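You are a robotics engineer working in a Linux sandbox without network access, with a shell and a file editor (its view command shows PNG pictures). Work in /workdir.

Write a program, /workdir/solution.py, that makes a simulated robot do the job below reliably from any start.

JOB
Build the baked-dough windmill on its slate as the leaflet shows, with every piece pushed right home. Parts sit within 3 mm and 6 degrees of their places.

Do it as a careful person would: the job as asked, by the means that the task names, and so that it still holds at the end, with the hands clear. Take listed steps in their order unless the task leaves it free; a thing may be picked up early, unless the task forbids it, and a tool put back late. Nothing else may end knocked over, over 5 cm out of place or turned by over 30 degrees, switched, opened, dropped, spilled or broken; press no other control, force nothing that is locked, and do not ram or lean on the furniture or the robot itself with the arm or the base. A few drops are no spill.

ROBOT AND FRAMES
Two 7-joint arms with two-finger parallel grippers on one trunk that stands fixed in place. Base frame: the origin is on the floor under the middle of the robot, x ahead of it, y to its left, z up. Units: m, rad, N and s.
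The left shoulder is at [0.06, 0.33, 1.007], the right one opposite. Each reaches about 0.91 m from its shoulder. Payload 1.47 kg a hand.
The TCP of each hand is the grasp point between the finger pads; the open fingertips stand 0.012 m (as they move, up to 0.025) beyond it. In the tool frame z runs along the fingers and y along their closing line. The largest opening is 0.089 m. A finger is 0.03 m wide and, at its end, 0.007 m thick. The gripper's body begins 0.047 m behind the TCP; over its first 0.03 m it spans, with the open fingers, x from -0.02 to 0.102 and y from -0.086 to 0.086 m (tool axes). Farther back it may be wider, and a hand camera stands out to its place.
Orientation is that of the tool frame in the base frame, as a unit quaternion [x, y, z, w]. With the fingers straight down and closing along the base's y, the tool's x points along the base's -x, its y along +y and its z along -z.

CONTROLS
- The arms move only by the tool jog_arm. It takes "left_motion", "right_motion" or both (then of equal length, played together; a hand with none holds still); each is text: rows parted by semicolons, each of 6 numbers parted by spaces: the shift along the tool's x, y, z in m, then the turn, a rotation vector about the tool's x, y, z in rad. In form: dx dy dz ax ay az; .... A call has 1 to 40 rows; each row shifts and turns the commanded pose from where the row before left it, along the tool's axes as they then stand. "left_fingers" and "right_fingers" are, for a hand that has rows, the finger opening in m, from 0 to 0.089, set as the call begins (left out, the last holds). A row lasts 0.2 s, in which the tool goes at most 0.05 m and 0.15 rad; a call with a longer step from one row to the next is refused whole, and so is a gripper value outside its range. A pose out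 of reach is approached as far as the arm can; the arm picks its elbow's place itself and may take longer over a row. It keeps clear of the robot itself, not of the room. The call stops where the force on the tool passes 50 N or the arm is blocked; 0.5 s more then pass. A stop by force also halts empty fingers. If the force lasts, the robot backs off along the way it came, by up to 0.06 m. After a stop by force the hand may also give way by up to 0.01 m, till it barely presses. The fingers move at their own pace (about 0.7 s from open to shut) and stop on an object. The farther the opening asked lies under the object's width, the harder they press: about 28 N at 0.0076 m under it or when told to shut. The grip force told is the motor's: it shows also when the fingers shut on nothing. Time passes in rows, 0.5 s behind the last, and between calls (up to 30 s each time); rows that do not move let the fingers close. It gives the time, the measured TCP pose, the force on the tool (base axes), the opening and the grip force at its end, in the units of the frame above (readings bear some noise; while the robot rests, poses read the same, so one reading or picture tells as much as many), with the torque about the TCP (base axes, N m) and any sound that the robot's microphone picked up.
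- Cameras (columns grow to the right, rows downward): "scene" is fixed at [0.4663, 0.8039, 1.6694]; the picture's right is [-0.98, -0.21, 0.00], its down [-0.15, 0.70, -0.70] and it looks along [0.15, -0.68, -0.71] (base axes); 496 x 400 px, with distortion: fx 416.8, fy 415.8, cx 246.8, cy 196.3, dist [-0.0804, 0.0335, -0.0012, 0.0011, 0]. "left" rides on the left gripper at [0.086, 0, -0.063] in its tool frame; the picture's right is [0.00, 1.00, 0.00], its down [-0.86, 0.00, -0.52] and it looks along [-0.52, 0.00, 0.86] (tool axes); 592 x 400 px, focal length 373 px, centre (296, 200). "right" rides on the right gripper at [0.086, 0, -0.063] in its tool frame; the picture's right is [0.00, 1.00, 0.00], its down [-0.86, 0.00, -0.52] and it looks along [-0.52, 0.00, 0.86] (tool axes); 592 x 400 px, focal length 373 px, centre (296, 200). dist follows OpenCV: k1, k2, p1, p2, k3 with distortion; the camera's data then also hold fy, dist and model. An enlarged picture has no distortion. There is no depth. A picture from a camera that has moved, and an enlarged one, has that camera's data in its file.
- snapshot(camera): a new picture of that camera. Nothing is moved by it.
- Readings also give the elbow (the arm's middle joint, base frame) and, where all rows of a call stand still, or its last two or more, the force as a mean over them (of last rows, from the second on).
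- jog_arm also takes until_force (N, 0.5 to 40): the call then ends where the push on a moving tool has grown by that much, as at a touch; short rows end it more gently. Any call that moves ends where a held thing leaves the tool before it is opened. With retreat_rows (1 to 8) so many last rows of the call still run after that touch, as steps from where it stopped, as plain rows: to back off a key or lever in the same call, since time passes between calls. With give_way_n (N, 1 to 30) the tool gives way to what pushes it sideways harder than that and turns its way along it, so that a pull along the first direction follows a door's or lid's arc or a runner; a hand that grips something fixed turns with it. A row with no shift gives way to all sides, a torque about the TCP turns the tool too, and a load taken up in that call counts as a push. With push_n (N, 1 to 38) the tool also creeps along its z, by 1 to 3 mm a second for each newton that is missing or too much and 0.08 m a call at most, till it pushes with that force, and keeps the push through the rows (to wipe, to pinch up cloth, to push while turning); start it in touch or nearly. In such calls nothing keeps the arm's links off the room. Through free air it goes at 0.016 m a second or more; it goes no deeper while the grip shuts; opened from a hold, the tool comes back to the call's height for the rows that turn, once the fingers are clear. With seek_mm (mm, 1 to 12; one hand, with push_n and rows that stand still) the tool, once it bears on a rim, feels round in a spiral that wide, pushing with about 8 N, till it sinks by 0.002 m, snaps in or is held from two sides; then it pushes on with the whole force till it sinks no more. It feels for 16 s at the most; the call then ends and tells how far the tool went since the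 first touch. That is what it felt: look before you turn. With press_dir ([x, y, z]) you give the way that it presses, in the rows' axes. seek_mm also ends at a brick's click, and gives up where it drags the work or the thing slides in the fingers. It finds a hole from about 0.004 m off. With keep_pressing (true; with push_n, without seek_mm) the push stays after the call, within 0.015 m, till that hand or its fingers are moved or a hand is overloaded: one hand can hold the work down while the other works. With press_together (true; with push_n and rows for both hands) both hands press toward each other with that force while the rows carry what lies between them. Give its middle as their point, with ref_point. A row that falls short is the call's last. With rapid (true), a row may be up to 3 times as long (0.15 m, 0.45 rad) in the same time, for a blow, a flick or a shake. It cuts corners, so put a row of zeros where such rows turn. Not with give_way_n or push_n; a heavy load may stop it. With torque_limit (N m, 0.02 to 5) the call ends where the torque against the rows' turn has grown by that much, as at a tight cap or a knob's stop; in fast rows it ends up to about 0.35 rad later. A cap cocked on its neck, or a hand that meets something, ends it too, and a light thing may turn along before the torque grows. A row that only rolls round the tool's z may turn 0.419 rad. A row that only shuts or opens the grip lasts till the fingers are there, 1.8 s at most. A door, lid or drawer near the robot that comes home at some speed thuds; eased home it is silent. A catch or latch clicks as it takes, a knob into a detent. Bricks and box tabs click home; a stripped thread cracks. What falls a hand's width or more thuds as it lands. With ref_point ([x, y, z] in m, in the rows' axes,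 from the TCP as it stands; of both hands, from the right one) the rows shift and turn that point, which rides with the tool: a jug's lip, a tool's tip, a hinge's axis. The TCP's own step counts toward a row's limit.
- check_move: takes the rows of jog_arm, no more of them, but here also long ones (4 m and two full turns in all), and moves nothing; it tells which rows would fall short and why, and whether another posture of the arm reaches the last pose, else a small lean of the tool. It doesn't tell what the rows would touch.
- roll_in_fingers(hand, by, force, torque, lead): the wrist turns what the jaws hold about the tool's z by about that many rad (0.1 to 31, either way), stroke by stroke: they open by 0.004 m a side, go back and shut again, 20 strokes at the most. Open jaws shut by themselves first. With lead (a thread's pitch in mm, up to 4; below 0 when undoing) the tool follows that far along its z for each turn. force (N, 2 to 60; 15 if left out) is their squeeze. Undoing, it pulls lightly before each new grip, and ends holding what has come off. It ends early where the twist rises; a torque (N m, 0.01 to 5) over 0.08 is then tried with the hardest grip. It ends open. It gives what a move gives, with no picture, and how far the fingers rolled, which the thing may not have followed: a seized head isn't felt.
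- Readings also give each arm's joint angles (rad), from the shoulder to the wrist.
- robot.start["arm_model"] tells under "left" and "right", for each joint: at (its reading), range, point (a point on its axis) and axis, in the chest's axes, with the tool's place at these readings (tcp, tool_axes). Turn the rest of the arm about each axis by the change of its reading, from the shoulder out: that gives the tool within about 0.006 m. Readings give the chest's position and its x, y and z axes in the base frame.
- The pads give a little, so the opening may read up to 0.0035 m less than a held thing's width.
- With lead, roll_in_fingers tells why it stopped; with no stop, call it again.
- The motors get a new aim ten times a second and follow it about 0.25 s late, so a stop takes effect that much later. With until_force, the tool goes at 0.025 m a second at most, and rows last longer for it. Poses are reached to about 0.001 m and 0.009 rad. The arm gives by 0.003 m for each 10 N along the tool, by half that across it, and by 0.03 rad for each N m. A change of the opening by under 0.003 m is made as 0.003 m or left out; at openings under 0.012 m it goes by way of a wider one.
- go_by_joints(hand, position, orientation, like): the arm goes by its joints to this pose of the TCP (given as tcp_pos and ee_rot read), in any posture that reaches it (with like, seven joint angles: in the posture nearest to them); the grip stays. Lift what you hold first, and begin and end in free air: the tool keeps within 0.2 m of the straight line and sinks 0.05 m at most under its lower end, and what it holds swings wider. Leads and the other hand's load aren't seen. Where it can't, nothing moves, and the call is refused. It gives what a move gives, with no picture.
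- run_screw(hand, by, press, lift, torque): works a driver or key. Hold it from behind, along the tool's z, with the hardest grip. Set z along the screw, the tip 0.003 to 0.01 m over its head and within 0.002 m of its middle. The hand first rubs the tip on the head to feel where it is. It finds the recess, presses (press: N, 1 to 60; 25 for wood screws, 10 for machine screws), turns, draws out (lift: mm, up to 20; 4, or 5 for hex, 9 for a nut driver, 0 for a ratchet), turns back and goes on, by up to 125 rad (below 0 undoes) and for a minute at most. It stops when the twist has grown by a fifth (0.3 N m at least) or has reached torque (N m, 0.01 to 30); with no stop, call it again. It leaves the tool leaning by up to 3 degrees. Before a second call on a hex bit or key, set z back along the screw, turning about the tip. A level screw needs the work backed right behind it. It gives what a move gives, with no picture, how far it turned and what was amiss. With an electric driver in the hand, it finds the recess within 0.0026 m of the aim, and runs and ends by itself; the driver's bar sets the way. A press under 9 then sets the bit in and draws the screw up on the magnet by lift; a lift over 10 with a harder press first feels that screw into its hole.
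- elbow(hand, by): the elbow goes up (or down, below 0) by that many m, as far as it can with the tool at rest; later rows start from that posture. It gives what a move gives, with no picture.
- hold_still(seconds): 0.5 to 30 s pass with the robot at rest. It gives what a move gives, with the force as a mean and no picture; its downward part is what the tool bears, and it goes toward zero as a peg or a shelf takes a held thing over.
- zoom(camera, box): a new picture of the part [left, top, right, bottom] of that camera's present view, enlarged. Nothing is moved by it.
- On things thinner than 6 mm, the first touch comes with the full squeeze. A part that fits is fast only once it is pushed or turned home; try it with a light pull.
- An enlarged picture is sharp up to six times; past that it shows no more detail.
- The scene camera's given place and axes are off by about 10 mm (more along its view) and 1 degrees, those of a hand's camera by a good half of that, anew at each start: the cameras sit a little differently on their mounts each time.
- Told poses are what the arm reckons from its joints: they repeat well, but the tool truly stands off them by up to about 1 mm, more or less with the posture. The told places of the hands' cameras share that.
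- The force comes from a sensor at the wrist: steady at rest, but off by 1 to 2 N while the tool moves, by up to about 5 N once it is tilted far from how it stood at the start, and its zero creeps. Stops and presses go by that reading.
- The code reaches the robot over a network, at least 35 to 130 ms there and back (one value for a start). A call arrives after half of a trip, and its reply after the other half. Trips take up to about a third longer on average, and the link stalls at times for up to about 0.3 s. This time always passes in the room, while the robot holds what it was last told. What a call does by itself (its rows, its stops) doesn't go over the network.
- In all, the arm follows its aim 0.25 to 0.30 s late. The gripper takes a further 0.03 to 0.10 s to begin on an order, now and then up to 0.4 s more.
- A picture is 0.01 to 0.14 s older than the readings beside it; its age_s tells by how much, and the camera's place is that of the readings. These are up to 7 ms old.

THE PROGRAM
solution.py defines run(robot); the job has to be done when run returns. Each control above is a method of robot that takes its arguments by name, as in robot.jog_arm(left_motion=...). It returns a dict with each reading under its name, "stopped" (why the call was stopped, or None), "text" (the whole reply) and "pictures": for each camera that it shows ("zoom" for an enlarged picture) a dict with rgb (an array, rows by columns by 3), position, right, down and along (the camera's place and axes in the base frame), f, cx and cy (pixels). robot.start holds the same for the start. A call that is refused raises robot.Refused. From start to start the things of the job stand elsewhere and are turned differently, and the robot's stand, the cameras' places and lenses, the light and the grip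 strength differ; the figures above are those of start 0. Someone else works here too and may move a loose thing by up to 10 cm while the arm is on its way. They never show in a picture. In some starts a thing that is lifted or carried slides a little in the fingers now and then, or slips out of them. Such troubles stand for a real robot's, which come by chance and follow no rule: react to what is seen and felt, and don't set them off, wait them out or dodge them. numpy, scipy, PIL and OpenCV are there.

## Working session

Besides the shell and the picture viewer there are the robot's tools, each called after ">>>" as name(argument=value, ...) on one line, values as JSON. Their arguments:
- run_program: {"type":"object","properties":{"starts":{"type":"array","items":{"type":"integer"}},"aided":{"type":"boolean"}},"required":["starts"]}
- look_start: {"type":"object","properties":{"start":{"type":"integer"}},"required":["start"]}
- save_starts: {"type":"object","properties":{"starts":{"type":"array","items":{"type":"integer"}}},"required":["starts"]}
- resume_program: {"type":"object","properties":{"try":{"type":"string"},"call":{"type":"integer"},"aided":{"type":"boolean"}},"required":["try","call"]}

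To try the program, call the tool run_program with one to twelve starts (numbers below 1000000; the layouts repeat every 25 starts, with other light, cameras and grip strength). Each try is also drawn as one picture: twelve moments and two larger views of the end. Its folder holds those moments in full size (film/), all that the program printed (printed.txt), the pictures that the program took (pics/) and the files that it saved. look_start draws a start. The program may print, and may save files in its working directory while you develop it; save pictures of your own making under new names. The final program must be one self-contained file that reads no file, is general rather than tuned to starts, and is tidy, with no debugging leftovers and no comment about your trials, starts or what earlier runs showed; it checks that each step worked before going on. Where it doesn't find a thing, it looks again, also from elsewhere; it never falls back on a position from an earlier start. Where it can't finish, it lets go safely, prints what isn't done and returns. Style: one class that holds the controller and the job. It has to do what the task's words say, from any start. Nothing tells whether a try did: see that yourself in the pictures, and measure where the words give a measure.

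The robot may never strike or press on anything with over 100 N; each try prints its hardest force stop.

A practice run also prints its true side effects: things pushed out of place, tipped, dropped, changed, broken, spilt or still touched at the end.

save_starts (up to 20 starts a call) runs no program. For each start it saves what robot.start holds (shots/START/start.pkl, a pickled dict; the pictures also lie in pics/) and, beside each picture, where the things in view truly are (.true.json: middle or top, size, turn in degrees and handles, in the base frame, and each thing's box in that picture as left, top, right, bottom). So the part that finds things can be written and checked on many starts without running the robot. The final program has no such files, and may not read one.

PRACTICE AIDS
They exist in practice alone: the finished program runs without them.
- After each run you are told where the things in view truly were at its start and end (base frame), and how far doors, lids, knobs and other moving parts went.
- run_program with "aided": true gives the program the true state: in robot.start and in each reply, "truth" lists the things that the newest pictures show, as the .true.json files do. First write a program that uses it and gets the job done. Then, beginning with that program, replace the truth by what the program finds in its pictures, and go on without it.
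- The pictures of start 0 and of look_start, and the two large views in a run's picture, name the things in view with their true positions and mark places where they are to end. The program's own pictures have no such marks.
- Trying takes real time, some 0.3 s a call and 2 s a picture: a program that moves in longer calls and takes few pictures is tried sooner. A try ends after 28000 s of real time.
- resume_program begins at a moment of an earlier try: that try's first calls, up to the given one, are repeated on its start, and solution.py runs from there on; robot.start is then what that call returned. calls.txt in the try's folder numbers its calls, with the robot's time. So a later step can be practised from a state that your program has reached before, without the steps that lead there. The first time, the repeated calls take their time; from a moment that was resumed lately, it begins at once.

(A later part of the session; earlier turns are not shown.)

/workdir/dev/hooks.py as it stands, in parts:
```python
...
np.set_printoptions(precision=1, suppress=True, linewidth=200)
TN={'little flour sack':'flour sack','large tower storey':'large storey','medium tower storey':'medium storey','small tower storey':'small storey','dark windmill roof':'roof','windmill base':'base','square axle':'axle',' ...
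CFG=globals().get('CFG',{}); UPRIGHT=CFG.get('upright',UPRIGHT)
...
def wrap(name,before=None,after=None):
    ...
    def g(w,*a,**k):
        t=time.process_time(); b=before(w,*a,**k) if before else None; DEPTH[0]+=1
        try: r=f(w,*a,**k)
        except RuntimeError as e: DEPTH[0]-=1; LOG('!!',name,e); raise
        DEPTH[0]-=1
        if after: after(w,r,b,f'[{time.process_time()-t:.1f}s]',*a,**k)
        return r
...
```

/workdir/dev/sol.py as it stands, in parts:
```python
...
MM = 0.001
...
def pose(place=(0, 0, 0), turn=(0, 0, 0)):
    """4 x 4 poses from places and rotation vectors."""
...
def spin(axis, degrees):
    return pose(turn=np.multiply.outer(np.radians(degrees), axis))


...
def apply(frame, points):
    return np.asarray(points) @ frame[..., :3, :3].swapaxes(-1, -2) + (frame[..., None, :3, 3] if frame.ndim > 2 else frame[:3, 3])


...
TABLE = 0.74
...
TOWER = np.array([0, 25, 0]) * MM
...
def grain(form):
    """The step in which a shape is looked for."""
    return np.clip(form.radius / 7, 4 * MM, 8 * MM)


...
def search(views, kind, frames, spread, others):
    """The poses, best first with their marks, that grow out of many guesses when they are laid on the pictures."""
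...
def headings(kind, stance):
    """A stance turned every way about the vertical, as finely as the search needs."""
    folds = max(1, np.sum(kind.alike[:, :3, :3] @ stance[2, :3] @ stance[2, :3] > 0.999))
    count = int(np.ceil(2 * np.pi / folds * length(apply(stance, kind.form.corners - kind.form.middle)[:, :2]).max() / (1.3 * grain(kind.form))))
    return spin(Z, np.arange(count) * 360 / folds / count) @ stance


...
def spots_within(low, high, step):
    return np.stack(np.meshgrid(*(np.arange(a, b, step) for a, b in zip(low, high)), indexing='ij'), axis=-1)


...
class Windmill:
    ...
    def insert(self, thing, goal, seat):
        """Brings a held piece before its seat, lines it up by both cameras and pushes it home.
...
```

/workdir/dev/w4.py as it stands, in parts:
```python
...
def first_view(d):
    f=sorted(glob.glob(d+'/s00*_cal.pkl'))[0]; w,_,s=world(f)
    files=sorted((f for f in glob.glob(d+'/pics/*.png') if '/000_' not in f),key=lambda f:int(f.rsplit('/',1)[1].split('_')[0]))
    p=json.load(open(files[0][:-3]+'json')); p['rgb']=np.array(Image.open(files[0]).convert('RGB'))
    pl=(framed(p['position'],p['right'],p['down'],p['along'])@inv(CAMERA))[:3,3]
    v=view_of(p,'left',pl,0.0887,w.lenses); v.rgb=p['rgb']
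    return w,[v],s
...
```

View /workdir/dev/v.png

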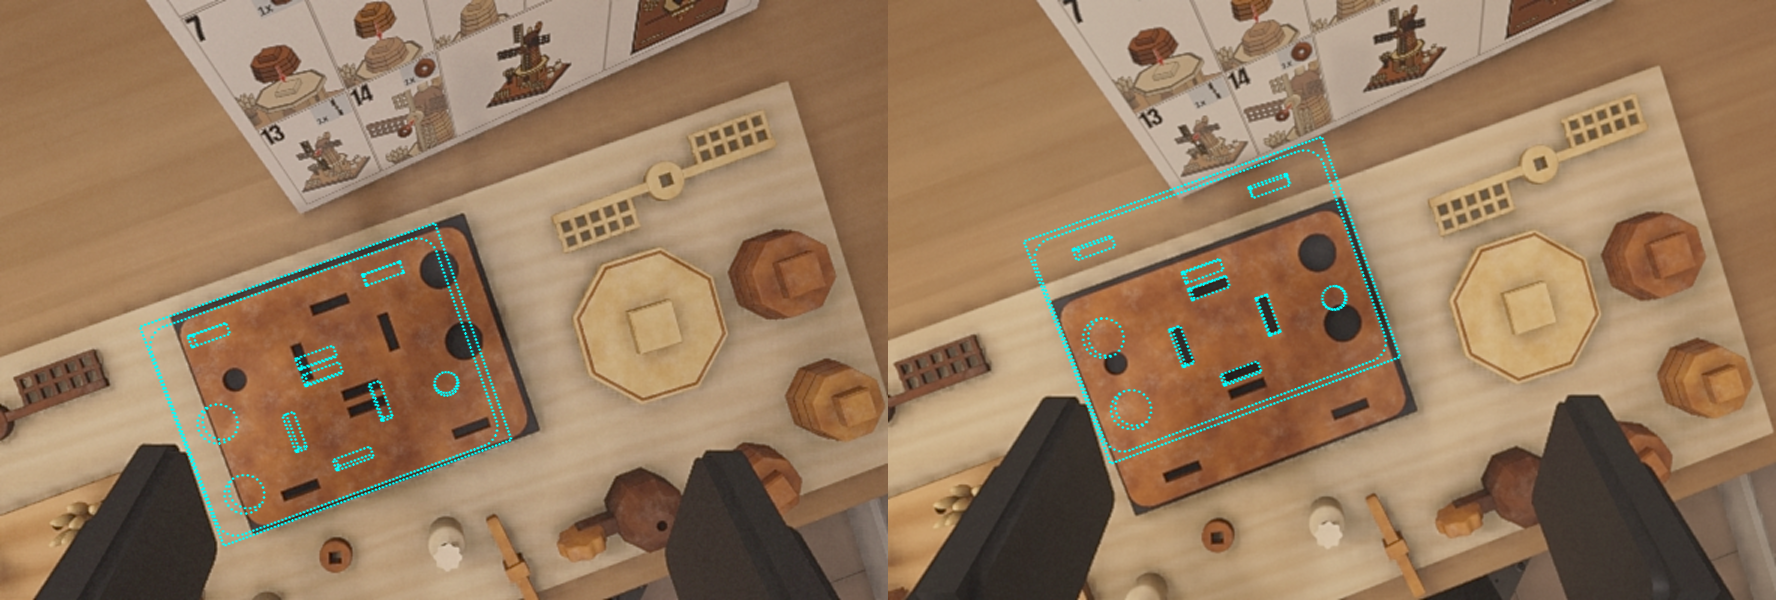

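```bash
cd /workdir && cat > dev/w5.py <<'E'
from w4 import *
for d in sorted({f.rsplit('/',1)[0] for f in glob.glob('runs/*/s000[3-9]_cal.pkl')}):
    try: w,views,s=first_view(d)
    except Exception as e: print(d,'ERR',e); continue
    kind,spread=w.base.kind,[8*MM,8*MM,10*MM,0.015,0.015,0.1]; target=(0.64,0.03); t=time.process_time()
    twins = [np.eye(4), spin(Z, 180), pose(2 * TOWER) @ spin(Z, 180), pose(2 * TOWER)]
    spots = spots_within(np.subtract(target, 0.22), np.add(target, 0.22), grain(kind.form)).reshape(-1, 2)
    frames = (np.float32(pose(np.insert(spots, 2, TABLE+0.034, axis=1)))[:, None] @ np.float32(headings(kind, np.eye(4)))).reshape(-1,4,4)
    fits0=search(views, kind, frames, spread, []); best=fits0[0][1]
    fits=[search(views, kind, (best @ twin)[None], spread, [])[0] for twin in twins]
    m,f=max(fits,key=lambda x:x[0]); tr=[x for x in s['truth'] if x['name']=='windmill base']
    e=(apply(f,kind.form.middle)-tr[0]['centre'])*1000 if tr else 0
    print(d[5:],np.array([m for m,f in fits]),np.round(e),round(np.degrees(np.arctan2(f[1,0],f[0,0]))),tr and tr[0]['yaw'],f'{time.process_time()-t:.1f}')
E
python dev/w5.py
```

```text
017_start100 [0.87 0.67 0.4  0.33] [ 2. -5. -5.] -90 -90.0 0.8
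017_start103 [0.87 0.63 0.36 0.2 ] [ 1. -1. -1.] -90 -90.0 0.5
017_start105 [0.81 0.5  0.29 0.21] [ -3.  -7. -10.] -90 -90.0 0.5
017_start106 [0.88 0.59 0.38 0.21] [0. 1. 6.] -90 -90.0 0.5
017_start107 [0.88 0.58 0.35 0.22] [ 4.  0. -3.] 91 91.0 0.5
017_start110 [0.88 0.58 0.31 0.22] [-3. -5.  0.] -90 -90.0 0.6
017_start111 [0.79 0.49 0.2  0.13] [  8.   8. -13.] -89 -90.0 0.5
017_start113 [0.86 0.55 0.33 0.21] [ 5. -6. -4.] -90 -90.0 0.5
017_start114 [0.87 0.63 0.36 0.24] [-3. -3. -1.] -90 -90.0 0.5
017_start117 [0.8  0.53 0.33 0.24] [2. 5. 3.] 88 88.0 0.5
017_start120 [0.63 0.4  0.2  0.15] [ 8. -3. -5.] -90 -90.0 0.5
017_start123 [0.87 0.58 0.41 0.24] [-7. -0. -0.] -91 -91.0 0.5
018_start1 [0.86 0.57 0.33 0.18] [ 2.  1. -4.] -89 -90.0 0.5
018_start100 [0.87 0.64 0.41 0.34] [ 3. -5. -5.] -90 -90.0 0.5
018_start105 [0.82 0.51 0.27 0.2 ] [ -3.  -7. -11.] -90 -90.0 0.5
019_start1 [0.87 0.57 0.28 0.18] [ 2.  1. -4.] -89 -90.0 0.5
019_start100 [0.87 0.67 0.4  0.33] [ 2. -5. -5.] -90 -90.0 0.5
019_start103 [0.87 0.62 0.36 0.24] [ 1. -1. -1.] -90 -90.0 0.5
019_start105 [0.82 0.51 0.28 0.19] [ -3.  -7. -11.] -90 -90.0 0.5
019_start110 [0.88 0.58 0.31 0.21] [-3. -5. -0.] -90 -90.0 0.5
019_start120 [0.64 0.39 0.22 0.14] [ 8. -2. -5.] -90 -90.0 0.6
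022_start1 [0.86 0.56 0.28 0.18] [ 2.  1. -4.] -89 -90.0 0.6
022_start100 [0.87 0.67 0.4  0.34] [ 3. -5. -5.] -90 -90.0 0.6
022_start103 [0.87 0.59 0.36 0.23] [ 1. -1. -1.] -90 -90.0 0.6
022_start105 [0.82 0.51 0.28 0.19] [ -3.  -7. -10.] -90 -90.0 0.5
022_start110 [0.88 0.58 0.31 0.22] [-2. -5.  0.] -90 -90.0 0.5
022_start120 [0.64 0.39 0.22 0.15] [ 8. -3. -6.] -90 -90.0 0.5
023_start102 [0.87 0.56 0.29 0.15] [ 8. 11.  9.] -90 -90.0 0.6
023_start104 [0.85 0.59 0.31 0.22] [ 2.  1. -8.] -90 -90.0 0.5
023_start107 [0.89 0.58 0.36 0.2 ] [ 4. -0. -3.] 91 91.0 0.5
023_start108 [0.89 0.64 0.32 0.21] [15.  3.  6.] -90 -90.0 0.5
023_start109 [0.86 0.58 0.39 0.26] [ 4. -8. -2.] -90 -90.0 0.5
023_start112 [0.87 0.57 0.35 0.3 ] [-1. -5. -3.] -90 -90.0 0.5
023_start115 [0.87 0.63 0.39 0.28] [ -4.  -3. -13.] -90 -90.0 0.5
023_start117 [0.8  0.55 0.33 0.25] [2. 5. 2.] 88 88.0 0.5
024_start125 [0.81 0.61 0.37 0.31] [ 5.  2. -9.] -90 -90.0 0.5
024_start126 [0.89 0.58 0.3  0.2 ] [-4.  6. -3.] -90 -90.0 0.5
024_start128 [0.87 0.62 0.36 0.27] [ 6. 12.  6.] -90 -90.0 0.5
024_start130 [0.81 0.51 0.28 0.21] [ 2.  2. 15.] -90 -90.0 0.5
024_start131 [0.85 0.55 0.33 0.23] [-3.  1.  2.] -91 -90.0 0.5
024_start135 [0.86 0.56 0.3  0.19] [-4. -1. 14.] -90 -90.0 0.5
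024_start136 [0.84 0.56 0.3  0.21] [ 5. -0.  2.] -90 -90.0 0.5
024_start138 [0.85 0.53 0.3  0.21] [ 4. -2.  1.] -90 -90.0 0.5
025_start139 [0.87 0.62 0.38 0.27] [10.  6.  7.] -89 -90.0 0.5
025_start141 [0.88 0.58 0.33 0.25] [ 4.  0. -3.] -90 -90.0 0.5
025_start143 [0.9  0.59 0.29 0.21] [ 3. -2. -9.] -89 -90.0 0.5
025_start144 [0.84 0.55 0.28 0.19] [1. 1. 8.] -90 -90.0 0.5
025_start145 [0.64 0.39 0.21 0.14] [-1. -2.  2.] -90 -90.0 0.5
025_start146 [0.81 0.62 0.3  0.25] [-7.  6. -1.] -89 -90.0 0.5
025_start147 [0.87 0.63 0.35 0.26] [  4.  -5. -12.] -90 -90.0 0.5
025_start148 [0.89 0.6  0.42 0.24] [-0.  3. -5.] -91 -91.0 0.5
```

```bash
cd /workdir && for d in 025_start147 025_start143 025_start144 024_start126 024_start130 024_start135; do echo "== $d"; grep -B4 -A6 "close_on the .* is not between\|pick the .* is not between" runs/$d/log.txt | grep -v "^--" | cut -c1-170 | head -$([ $d = 025_start147 ] && echo 30 || echo 11); done
```

```text
== 025_start147
 228   601s   route wheat sheaf left final 0.61 w 40 z src [0.0, -0.0, -1.0] dst [-0.0, 0.0, -1.0] [0.1s]
 231   616s     spot wheat sheaf 0.53 moved [1.4 0.2] err [-1.4 -0.4  0. ] y2.7/-90 t0.1/0 [0.0s]
 233   621s     free  [525.9 227.5 838.2] F [0.0, 0.3, 0.5] M [-0.06, 0.01, 0.01]
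 235   625s     STOP stopped in row 3 (left hand): the held thing left the tool; the commanded pose is now the measured one [525.9 227.4 838.6] F [0.2, 0.3, 0.4] M [-0.06
 235   625s    !! close_on the wheat sheaf is not between the fingers
 235   625s   !! pick the wheat sheaf is not between the fingers
 235   625s   let go None [0.2, 0.3, 0.4] by force None
 237   629s   seek wheat sheaf
 243   648s    hunt wheat sheaf 0.47 [528.2 227.2 791.9] err [-0.  -0.6 -0.1] y10.3/-90 t0.6/0 [0.4s]
 243   648s    hunt wheat sheaf 0.6 [528.1 227.8 792.8] err [-0.1  0.1  0.8] y-8.4/-90 t0.3/0 [0.2s]
 243   648s    hunt wheat sheaf 0.6 [528.1 227.9 792.6] err [-0.1  0.1  0.6] y-8.4/-90 t0.2/0 [0.7s]
 243   648s   route wheat sheaf left final 0.81 w 40 z src [-0.25, 0.05, -0.97] dst [-0.18, 0.18, -0.97] [0.1s]
 245   659s     spot wheat sheaf 0.66 moved [1.3 0.1] err [-1.2  0.2 -0. ] y3.0/-90 t0.1/0 [0.0s]
 247   664s     free  [531.5 227.  838. ] F [0.9, 0.5, 0.4] M [-0.07, 0.1, 0.03]
 249   667s     STOP stopped in row 3 (left hand): the held thing left the tool; the commanded pose is now the measured one [531.5 226.9 838.3] F [0.8, 0.5, 0.5] M [-0.07
 249   667s    !! close_on the wheat sheaf is not between the fingers
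 249   667s   !! pick the wheat sheaf is not between the fingers
 249   667s   let go None [0.8, 0.5, 0.5] by force None
 251   670s   seek wheat sheaf
 258   694s    hunt wheat sheaf 0.41 [528.5 226.2 791.2] err [ 0.3 -1.6 -0.8] y1.3/-90 t0.2/0 [0.4s]
 258   694s    hunt wheat sheaf 0.33 [529.1 225.8 792.7] err [ 0.9 -1.9  0.7] y-3.4/-90 t0.1/0 [0.2s]
 258   694s    hunt wheat sheaf 0.4 [528.6 226.2 791.2] err [ 0.3 -1.6 -0.8] y1.1/-90 t0.2/0 [0.6s]
 258   694s   route wheat sheaf left final 1.04 w 40 z src [0.08, -0.25, -0.97] dst [0.25, 0.07, -0.97] [0.1s]
 260   704s     spot wheat sheaf 0.0 moved [0. 0.] err [-0.3  0.2  0.8] y3.2/-90 t0.1/0 [0.0s]
 262   710s     free  [526.8 232.7 837.7] F [0.3, 0.6, 0.3] M [-0.11, 0.05, -0.01]
 264   713s     STOP stopped in row 3 (left hand): the held thing left the tool; the commanded pose is now the measured one [526.8 232.8 838.1] F [0.3, 0.5, 0.4] M [-0.1,
 264   713s    !! close_on the wheat sheaf is not between the fingers
 264   713s   !! pick the wheat sheaf is not between the fingers
 264   713s   let go None [0.3, 0.5, 0.4] by force None
 266   716s   seek wheat sheaf
== 025_start143
 172   411s  ==== MOUNT doorstep real 694
 172   411s   route doorstep left REST 2.54 w 20 z src [-0.51, -0.02, -0.86] dst [-0.0, -0.87, -0.5] [3.3s]
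 175   430s     spot doorstep 0.58 moved [1.9 2.7] err [-1.4 -0.1  0.2] y177.8/177 t179.8/180 [0.0s]
 177   435s     free  [530.4 528.1 769.7] F [-0.8, 0.2, 0.8] M [-0.02, -0.14, 0.02]
 179   438s    !! close_on the doorstep is not between the fingers
 179   438s   !! pick the doorstep is not between the fingers
 179   438s   let go None [-0.8, 0.1, 0.8] None None
 181   441s   seek doorstep
 187   462s    hunt doorstep 0.09 [506.6 501.2 751. ] err [-100.   -69.7    0. ] y179.8/178 t0.4/180 [0.3s]
 187   462s    hunt doorstep 0.1 [522.2 504.5 751.3] err [-84.4 -66.4   0.3] y-0.1/178 t128.3/180 [0.2s]
 187   462s    hunt doorstep 0.11 [511.2 504.1 748.4] err [-95.4 -66.7  -2.6] y-180.0/178 t36.0/180 [0.3s]
== 025_start144
 639  1497s  ==== MOUNT hub cap real 2533
 639  1497s   route hub cap right final 2.66 w 26 z src [0.0, 0.0, -1.0] dst [1.0, 0.0, -0.0] [2.4s]
 644  1523s     spot hub cap 0.67 moved [0.7 2.6]  [0.0s]
 646  1528s     free  [540.9  74.9 781. ] F [0.6, 0.1, -0.3] M [-0.03, 0.11, 0.0]
 648  1530s    !! close_on the hub cap is not between the fingers
 648  1530s   !! pick the hub cap is not between the fingers
 648  1530s   let go None [0.3, -0.3, -0.2] None None
 650  1534s   seek hub cap
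 657  1560s    hunt hub cap 0.0 [522.4  53.8 756.6]  [0.3s]
 657  1560s    hunt hub cap 0.0 [521.   62.  764.7]  [0.1s]
 657  1560s    hunt hub cap 0.0 [524.5  59.3 771.1]  [0.2s]
== 024_start126
 156   410s  ==== MOUNT flour sack real 635
 156   410s   route flour sack right final 1.17 w 30 z src [0.0, 0.0, -1.0] dst [-0.0, -0.0, -1.0] [1.6s]
 162   437s    spot flour sack 0.56 moved [1.  0.1] err [-0.1 -0.4  0.3] y-3.0/-146 t0.2/0 [0.0s]
 164   442s    free  [479.2 138.1 791. ] F [0.0, -0.4, 0.0] M [0.06, 0.01, 0.01]
 166   445s   !! pick the flour sack is not between the fingers
 166   445s   let go None [0.5, -0.4, 0.1] None None
 168   448s   seek flour sack
 175   476s    hunt flour sack 0.13 [499.8 125.6 773.6] err [68.6 36.8  0.6] y-10.0/-146 t0.5/0 [0.3s]
 175   476s    hunt flour sack 0.14 [493.7 122.5 761.9] err [ 62.5  33.6 -11.1] y-158.4/-146 t85.8/0 [0.2s]
 175   476s    hunt flour sack 0.17 [496.1 131.4 790.6] err [64.9 42.6 17.6] y85.7/-146 t102.2/0 [0.5s]
 182   502s    hunt flour sack 0.54 [431.1  89.8 773.8] err [-0.1  1.   0.8] y15.5/-146 t0.8/0 [0.6s]
== 024_start130
 534  1311s  ==== MOUNT dark sail real 2110
 534  1311s   route dark sail left final 2.19 w 32 z src [-0.0, 0.0, -1.0] dst [1.0, 0.0, -0.0] [0.6s]
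 539  1340s    spot dark sail 0.68 moved [0.7 0.1]  [0.0s]
 541  1345s    free  [722.8 260.4 782.3] F [0.4, -0.5, 4.9] M [0.13, 0.06, 0.0]
 543  1348s   !! pick the dark sail is not between the fingers
 543  1348s   let go None [2.0, -0.3, 5.5] None None
 545  1352s   seek dark sail
 551  1368s    hunt dark sail 0.47 [722.7 291.  757.2]  [0.3s]
 551  1368s    hunt dark sail 0.39 [722.7 289.4 757. ]  [0.1s]
 551  1368s    hunt dark sail 0.13 [729.1 275.9 765.4]  [0.4s]
 551  1368s   route dark sail left final 2.84 w 32 z src [0.0, -0.26, -0.96] dst [0.97, 0.26, -0.0] [0.6s]
== 024_start135
 414   942s  ==== MOUNT axle real 1534
 414   942s   route axle left final 3.5 w 18 z src [-0.0, 0.0, -1.0] dst [-0.0, -1.0, -0.0] [0.6s]
 417   954s    spot axle 0.69 moved [0.4 0.1]  [0.0s]
 419   959s    free  [551.3  11.6 783. ] F [0.4, 0.4, 0.4] M [-0.07, 0.06, 0.0]
 421   962s   !! pick the axle is not between the fingers
 421   962s   let go None [0.5, 0.3, 0.4] None None
 423   965s   seek axle
 429   983s    hunt axle 0.01 [525.7 -25.  800.3]  [0.3s]
 429   983s    hunt axle 0.03 [527.1  -8.8 760.7]  [0.1s]
 429   983s    hunt axle 0.08 [528.7 -16.3 778.4]  [0.3s]
 436  1006s    hunt axle 0.79 [530.4 -45.4 760.8]  [0.3s]
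```

```bash
cd /workdir && for d in runs/02[3-5]_start*; do echo "$(basename $d) $(sed -n '/MOUNT wheat/,/MOUNT picket/p' $d/log.txt | grep -E 'route|picked|spot' | head -3| cut -c12- | sed 's/wheat sheaf//; s/\[[0-9.]*s\]//; s/dst.*//; s/moved.*err//; s/t0.*//' | tr -s ' ' | tr '\n' ' ')"; done; sed -n '/MOUNT wheat/,/MOUNT picket/p' runs/025_start147/log.txt | grep -E "route|picked|STOP|free" | cut -c1-150 | tail -12; grep -n "^23[3-6] " runs/025_start147/calls.txt
```

```text
023_start102  route left final 0.61 w 40 z src [-0.0, 0.0, -1.0]   spot 0.36 [-0.7 0.1 0. ] y-2.4/-90   picked None o 0.0376 F 4.0  
023_start104  route left final 0.79 w 40 z src [0.26, 0.0, -0.97]   spot 0.0 [0.2 0. 0.4] y0.9/-90   picked None o 0.038 F 5.8  
023_start107 
023_start108  route left final 0.82 w 40 z src [-0.23, 0.11, -0.97]   spot 0.59 [-0.5 0.1 0.5] y5.3/97   picked None o 0.038 F 7.4  
023_start109  route left final 0.61 w 40 z src [-0.0, -0.0, -1.0]   spot 0.51 [-1.1 -0.4 0. ] y3.4/-90   picked None o 0.038 F 2.7  
023_start112  route left final 1.33 w 40 z src [0.25, 0.43, -0.87]   spot 0.0 [ 0. -0.1 0.4] y0.5/-90   picked None o 0.0381 F 6.1  
023_start115  route right final 0.79 w 40 z src [0.18, 0.18, -0.97]   spot 0.0 [ 0.1 -0.2 0.5] y-1.2/-90   picked None o 0.0372 F 4.2  
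023_start117  route left final 0.81 w 40 z src [0.25, -0.05, -0.97]   spot 0.0 [-0.3 -0. 0.6] y3.8/-90   picked None o 0.0374 F 5.4  
024_start125  route right final 1.18 w 40 z src [0.38, 0.32, -0.87]   spot 0.0 [-0.3 0.1 0.9] y-5.0/-90   picked None o 0.0376 F 5.0  
024_start126  route left final 0.61 w 40 z src [-0.0, -0.01, -1.0]   spot 0.53 [-0.8 -0.3 0.1] y-7.6/-90   picked None o 0.038 F 5.0  
024_start128  route left final 1.04 w 40 z src [0.25, -0.06, -0.97]   spot 0.0 [-0.4 -0.1 0.9] y0.7/-90   picked None o 0.0372 F 4.1  
024_start130  route left final 0.91 w 40 z src [0.14, -0.22, -0.96]   spot 0.0 [0.1 0.3 0.6] y2.7/-90   picked None o 0.0381 F 6.2  
024_start131  route left final 0.61 w 40 z src [0.0, 0.0, -1.0]   spot 0.5 [-0.8 0.3 0.5] y-8.9/-33   picked None o 0.0377 F 6.0  
024_start135  route left final 0.87 w 40 z src [0.26, -0.05, -0.96]   spot 0.0 [0.1 0.3 0.6] y2.8/-90   picked None o 0.0371 F 4.5  
024_start136  route left final 0.6 w 40 z src [-0.0, 0.0, -1.0]   spot 0.54 [-1.5 0.4 0.5] y-8.4/77   picked None o 0.0381 F 7.2  
024_start138  route right final 0.79 w 40 z src [0.22, 0.14, -0.96]   spot 0.0 [-0.2 0.2 1.2] y5.2/92   picked None o 0.038 F 5.7  
025_start139 
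025_start141  route left final 0.91 w 40 z src [0.22, 0.13, -0.97]   spot 0.0 [0. 0.2 0.3] y0.6/-90   picked None o 0.0384 F 5.3  
025_start143  route left final 0.86 w 40 z src [0.24, 0.08, -0.97]   spot 0.0 [0. 0.4 0.3] y4.7/-90   picked None o 0.0376 F 5.3  
025_start144  route left final 0.82 w 40 z src [0.25, -0.06, -0.97]   spot 0.0 [-0.2 0. 1.3] y17.9/-166   picked None o 0.038 F 6.8  
025_start145 
025_start146  route right final 0.6 w 40 z src [-0.0, 0.0, -1.0]   spot 0.5 [-0.4 -1.1 0.5] y13.8/120   picked None o 0.038 F 5.8  
025_start147  route left final 0.61 w 40 z src [0.0, -0.0, -1.0]   spot 0.53 [-1.4 -0.4 0. ] y2.7/-90   route left final 0.81 w 40 z src [-0.25, 0.05, -0.97]  
025_start148  route left final 0.91 w 40 z src [-0.0, 0.0, -1.0]   spot 0.6 [-0.3 0.8 0.5] y-6.7/24   picked None o 0.0372 F 4.7  
 258   694s   route wheat sheaf left final 1.04 w 40 z src [0.08, -0.25, -0.97] dst [0.25, 0.07, -0.97] [0.1s]
 262   710s     free  [526.8 232.7 837.7] F [0.3, 0.6, 0.3] M [-0.11, 0.05, -0.01]
 264   713s     STOP stopped in row 3 (left hand): the held thing left the tool; the commanded pose is now the measured one [526.8 232.8 838.1] F [0.3
 273   736s   route wheat sheaf left final 1.13 w 40 z src [-0.49, 0.1, -0.87] dst [-0.25, -0.43, -0.87] [0.1s]
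 278   752s     free  [536.4 227.  836.8] F [1.0, 0.4, 0.7] M [-0.03, 0.05, 0.08]
 289   783s   route wheat sheaf right final 1.37 w 40 z src [-0.15, 0.48, -0.87] dst [0.43, -0.25, -0.87] [0.1s]
 295   804s     free  [530.9 221.5 835.9] F [0.1, 0.0, 0.0] M [0.01, 0.0, 0.02]
 297   807s     STOP stopped in row 3 (right hand): the held thing left the tool; the commanded pose is now the measured one [530.9 221.5 836.2] F [0.
 306   838s   route wheat sheaf right final 1.37 w 40 z src [-0.03, 0.5, -0.87] dst [-0.25, 0.43, -0.87] [0.1s]
 311   857s     free  [529.4 220.3 835.8] F [0.1, 0.0, -0.1] M [0.02, 0.0, 0.03]
 314   862s   picked None o 0.0369 F 4.4 [0.2s]
 324   885s    free  [594.3 104.6 843.5] F [-0.3, -0.2, 3.9] M [0.0, 0.04, 0.04]
233:233 621.3 s jog_arm
234:234 622.6 s jog_arm
235:235 625.0 s jog_arm
236:236 626.4 s jog_arm
```

```bash
cd /workdir && for s in 141 143 144 147 148; do echo "== $s"; sed -n '/MOUNT roof/,$p' runs/025_start$s/log.txt | grep -E "MOUNT|GAUGE|PLUMB hold" | cut -c12- | sed 's/real.*//; s/\[[0-9.]*s\]//; s/ gal.*sma [^ ]*//; s/ o 0.*//; s/==== MOUNT//' | tr -s ' ' | cut -c1-150; done
```

```text
== 141
 roof 
 GAUGE [1.1 1.8] roo 1.1,1.8/2,2 
 PLUMB hold right 56 0.5 [0.26, 0.0, -0.97]
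 GAUGE [0.2 0.8] roo 0.2,0.8/0,1 
 finial 
 GAUGE [0.5 0.7] roo 0.3,0.7/0,1 fin 0.7,0.7 
 axle 
 GAUGE [2. 0.7] roo 1.9,0.6/2,1 fin 2.4,0.9 axl 1.9,0.6 
 PLUMB hold right 56 0.5 [0.26, 0.0, -0.97]
 GAUGE [ 0.8 -0. ] roo 0.7,-0.1/1,-0 fin 1.3,0.0 axl 0.7,-0.1 
 dark sail 
 GAUGE [1.1 0.2] roo 1.1,0.1/1,-0 fin 1.6,0.4 axl 1.1,0.1 dar 1.1,0.4 
 PLUMB hold right 56 0.5 [0.26, 0.0, -0.97]
 GAUGE [0.4 0. ] roo 0.3,-0.1/0,-0 fin 0.8,0.1 axl 0.3,-0.1 dar 0.3,0.1 
 light sail 
 GAUGE [0.6 0.1] roo 0.5,-0.4/1,-0 fin 1.1,0.0 axl 0.5,0.3 dar 0.5,0.4 lig 0.5,-0.0 
 hub cap 
 GAUGE [0.8 0. ] roo 0.7,-0.3/1,-0 fin 1.4,-0.0 axl 0.7,0.2 dar 0.7,0.3 lig 0.7,-0.1 hub 0.7,0.2 
== 143
 roof 
 GAUGE [0.9 1.6] roo 0.9,1.6/0,2 
 PLUMB hold left 56 0.5 [0.26, -0.0, -0.97]
 GAUGE [-0. 0.5] roo -0.0,0.5/0,1 
 finial 
 GAUGE [-0.2 0.2] roo -0.0,0.5/0,0 fin -0.4,-0.0 
 axle 
 GAUGE [1. 0.7] roo 1.1,0.4/1,1 fin 1.1,0.5 axl 1.1,1.2 
 PLUMB hold left 56 0.5 [0.26, -0.0, -0.97]
 GAUGE [0.3 0.6] roo 0.4,0.3/0,0 fin 0.4,0.3 axl 0.4,1.0 
 dark sail 
 GAUGE [0.3 0.5] roo 0.5,0.5/0,0 fin 0.4,0.5 axl 0.5,0.9 dar 0.5,0.2 
 light sail 
 GAUGE [0.8 0.7] roo 0.9,0.2/0,0 fin 0.9,0.2 axl 0.9,1.0 dar 0.9,0.9 lig 0.9,1.3 
 PLUMB hold left 12 8.9 [0.5, -0.0, -0.87]
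 GAUGE [0.1 0.9] roo 0.2,0.4/0,0 fin 0.2,0.4 axl 0.2,1.5 dar 0.2,0.9 lig 0.2,1.3 
 hub cap 
 GAUGE [0.8 1.1] roo 1.1,0.4/0,0 fin 1.0,0.5 axl 1.1,1.3 dar 1.1,1.0 lig 1.1,1.5 hub 1.1,1.7 
 PLUMB hold left 12 8.9 [0.5, -0.0, -0.87]
 GAUGE [0.2 2.4] roo 0.1,-0.6/-1,0 fin 0.2,0.5 axl 0.1,2.6 dar 0.1,3.8 lig 0.1,3.8 hub 0.1,4.6 
 PLUMB hold left 12 8.9 [0.5, -0.0, -0.87]
 GAUGE [0. 1.4] roo 0.1,-2.0/-1,-2 fin 0.1,-1.0 axl 0.1,1.4 dar 0.1,5.0 lig 0.1,2.2 hub 0.1,3.1 
 PLUMB hold left 12 8.9 [0.5, -0.0, -0.87]
 GAUGE [0.4 0.7] roo 0.3,-3.1/0,-3 fin 0.5,-1.9 axl 0.3,0.9 dar 0.3,4.1 lig 0.3,1.6 hub 0.3,2.5 
== 144
 roof 
 GAUGE [ 0.2 -1.7] roo 0.2,-1.7/0,-2 
 PLUMB hold left 56 0.8 [0.5, 0.0, -0.87]
 GAUGE [ 0.6 -0.4] roo 0.6,-0.4/1,-0 
 finial 
 GAUGE [-0. -0.5] roo 0.1,-0.5/0,-0 fin -0.1,-0.4 
 axle 
 GAUGE [ 1.4 -1.5] roo 1.4,-1.5/2,-1 fin 1.3,-1.3 axl 1.4,-1.7 
 PLUMB hold left 56 0.8 [0.5, 0.0, -0.87]
 GAUGE [0.2 0.3] roo 0.2,0.1/0,1 fin 0.2,0.5 axl 0.2,0.1 
 dark sail 
 GAUGE [0.5 0.3] roo 0.5,0.2/1,-0 fin 0.5,0.6 axl 0.5,0.3 dar 0.5,0.1 
 light sail 
 GAUGE [0.8 0.6] roo 0.8,0.1/1,-0 fin 0.7,0.7 axl 0.8,0.7 dar 0.8,0.6 lig 0.8,0.8 
 PLUMB hold left 12 9.6 [0.5, 0.0, -0.87]
 GAUGE [ 0.4 -0.5] roo 0.4,-0.3/0,-0 fin 0.3,-0.4 axl 0.4,-0.8 dar 0.4,0.3 lig 0.4,-1.3 
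 hub cap 
 GAUGE [ 1. -1.3] roo 1.1,-0.5/1,-0 fin 1.1,-0.6 axl 1.1,-1.5 dar 1.1,-0.6 lig 1.1,-2.2 hub 1.1,-2.6 
 PLUMB hold left 12 9.6 [0.5, 0.0, -0.87]
 GAUGE [-0.2 0.3] roo -0.0,0.3/-1,1 fin 0.0,0.5 axl -0.0,0.4 dar -0.0,0.3 lig -0.0,0.2 hub -0.0,0.1 
== 147
 roof 
 GAUGE [ 1.2 -0.3] roo 1.2,-0.3/1,0 
 PLUMB hold left 56 0.3 [-0.0, 0.0, -1.0]
 GAUGE [0.5 0.1] roo 0.5,0.1/1,1 
 finial 
 GAUGE [0.1 0.3] roo 0.3,0.2/0,0 fin -0.1,0.3 
 axle 
 GAUGE [1.1 0.5] roo 1.2,0.5/1,1 fin 0.9,0.3 axl 1.2,0.6 
 PLUMB hold left 56 0.3 [-0.0, 0.0, -1.0]
 GAUGE [-0.1 -0. ] roo 0.1,-0.2/0,0 fin -0.1,-0.2 axl 0.1,0.2 
 dark sail 
 GAUGE [-0. -0.] roo 0.2,-0.1/0,0 fin -0.0,-0.1 axl 0.2,-0.0 dar 0.2,0.1 
 light sail 
 GAUGE [ 0.6 -0.3] roo 0.8,-0.0/1,0 fin 0.5,-0.2 axl 0.8,-0.3 dar 0.8,-0.2 lig 0.8,-0.6 
 hub cap 
 GAUGE [ 0.9 -0.7] roo 1.1,-0.3/1,0 fin 0.8,-0.5 axl 1.1,-0.9 dar 1.1,-0.6 lig 1.1,-0.9 hub 1.1,-0.8 
 PLUMB hold left 56 0.4 [-0.0, 0.0, -1.0]
 GAUGE [ 0.5 -0.3] roo 0.6,0.1/0,1 fin 0.5,-0.2 axl 0.6,-0.5 dar 0.6,-0.3 lig 0.6,-0.6 hub 0.6,-0.5 
== 148
 roof 
 GAUGE [-0.5 0.2] roo -0.5,0.2/-1,1 
 finial 
 GAUGE [-0.3 -0. ] roo -0.4,0.1/-1,1 fin -0.2,-0.1 
 axle 
 GAUGE [ 0.9 -0.2] roo 0.9,0.1/1,1 fin 1.1,-0.3 axl 0.9,-0.3 
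 dark sail 
 GAUGE [ 1. -0.2] roo 1.2,-0.0/1,1 fin 1.3,-0.4 axl 1.2,-0.2 dar 1.2,-0.2 
 PLUMB hold left 56 0.5 [0.26, -0.0, -0.97]
 GAUGE [0.6 0.8] roo 0.7,0.9/0,2 fin 0.9,0.6 axl 0.7,0.6 dar 0.7,1.0 
 PLUMB hold left 56 0.5 [0.26, -0.0, -0.97]
 GAUGE [0.1 0.3] roo 0.1,0.5/0,1 fin 0.4,0.1 axl 0.1,0.1 dar 0.1,0.4 
 light sail 
 GAUGE [0.4 0.5] roo 0.4,0.5/0,1 fin 0.7,0.2 axl 0.4,0.6 dar 0.4,0.8 lig 0.4,0.5 
 hub cap 
 GAUGE [1.2 0.4] roo 1.3,0.4/1,1 fin 1.7,0.1 axl 1.3,0.5 dar 1.3,0.7 lig 1.3,0.4 hub 1.3,0.5 
 PLUMB hold left 12 9.0 [0.5, -0.01, -0.87]
 GAUGE [0.2 0.9] roo 0.3,0.4/-1,1 fin 0.7,0.3 axl 0.3,1.0 dar 0.3,1.3 lig 0.3,1.1 hub 0.3,1.3 
 PLUMB hold left 12 9.0 [0.5, -0.01, -0.87]
 GAUGE [0.1 1.1] roo 0.2,0.0/-1,1 fin 0.6,0.1 axl 0.2,0.9 dar 0.2,1.7 lig 0.2,1.6 hub 0.2,2.2 
 PLUMB hold left 12 9.0 [0.5, -0.01, -0.87]
 GAUGE [0.2 0.8] roo 0.2,-1.2/0,-1 fin 0.6,-0.6 axl 0.2,1.1 dar 0.3,1.7 lig 0.3,1.6 hub 0.3,2.3 
```

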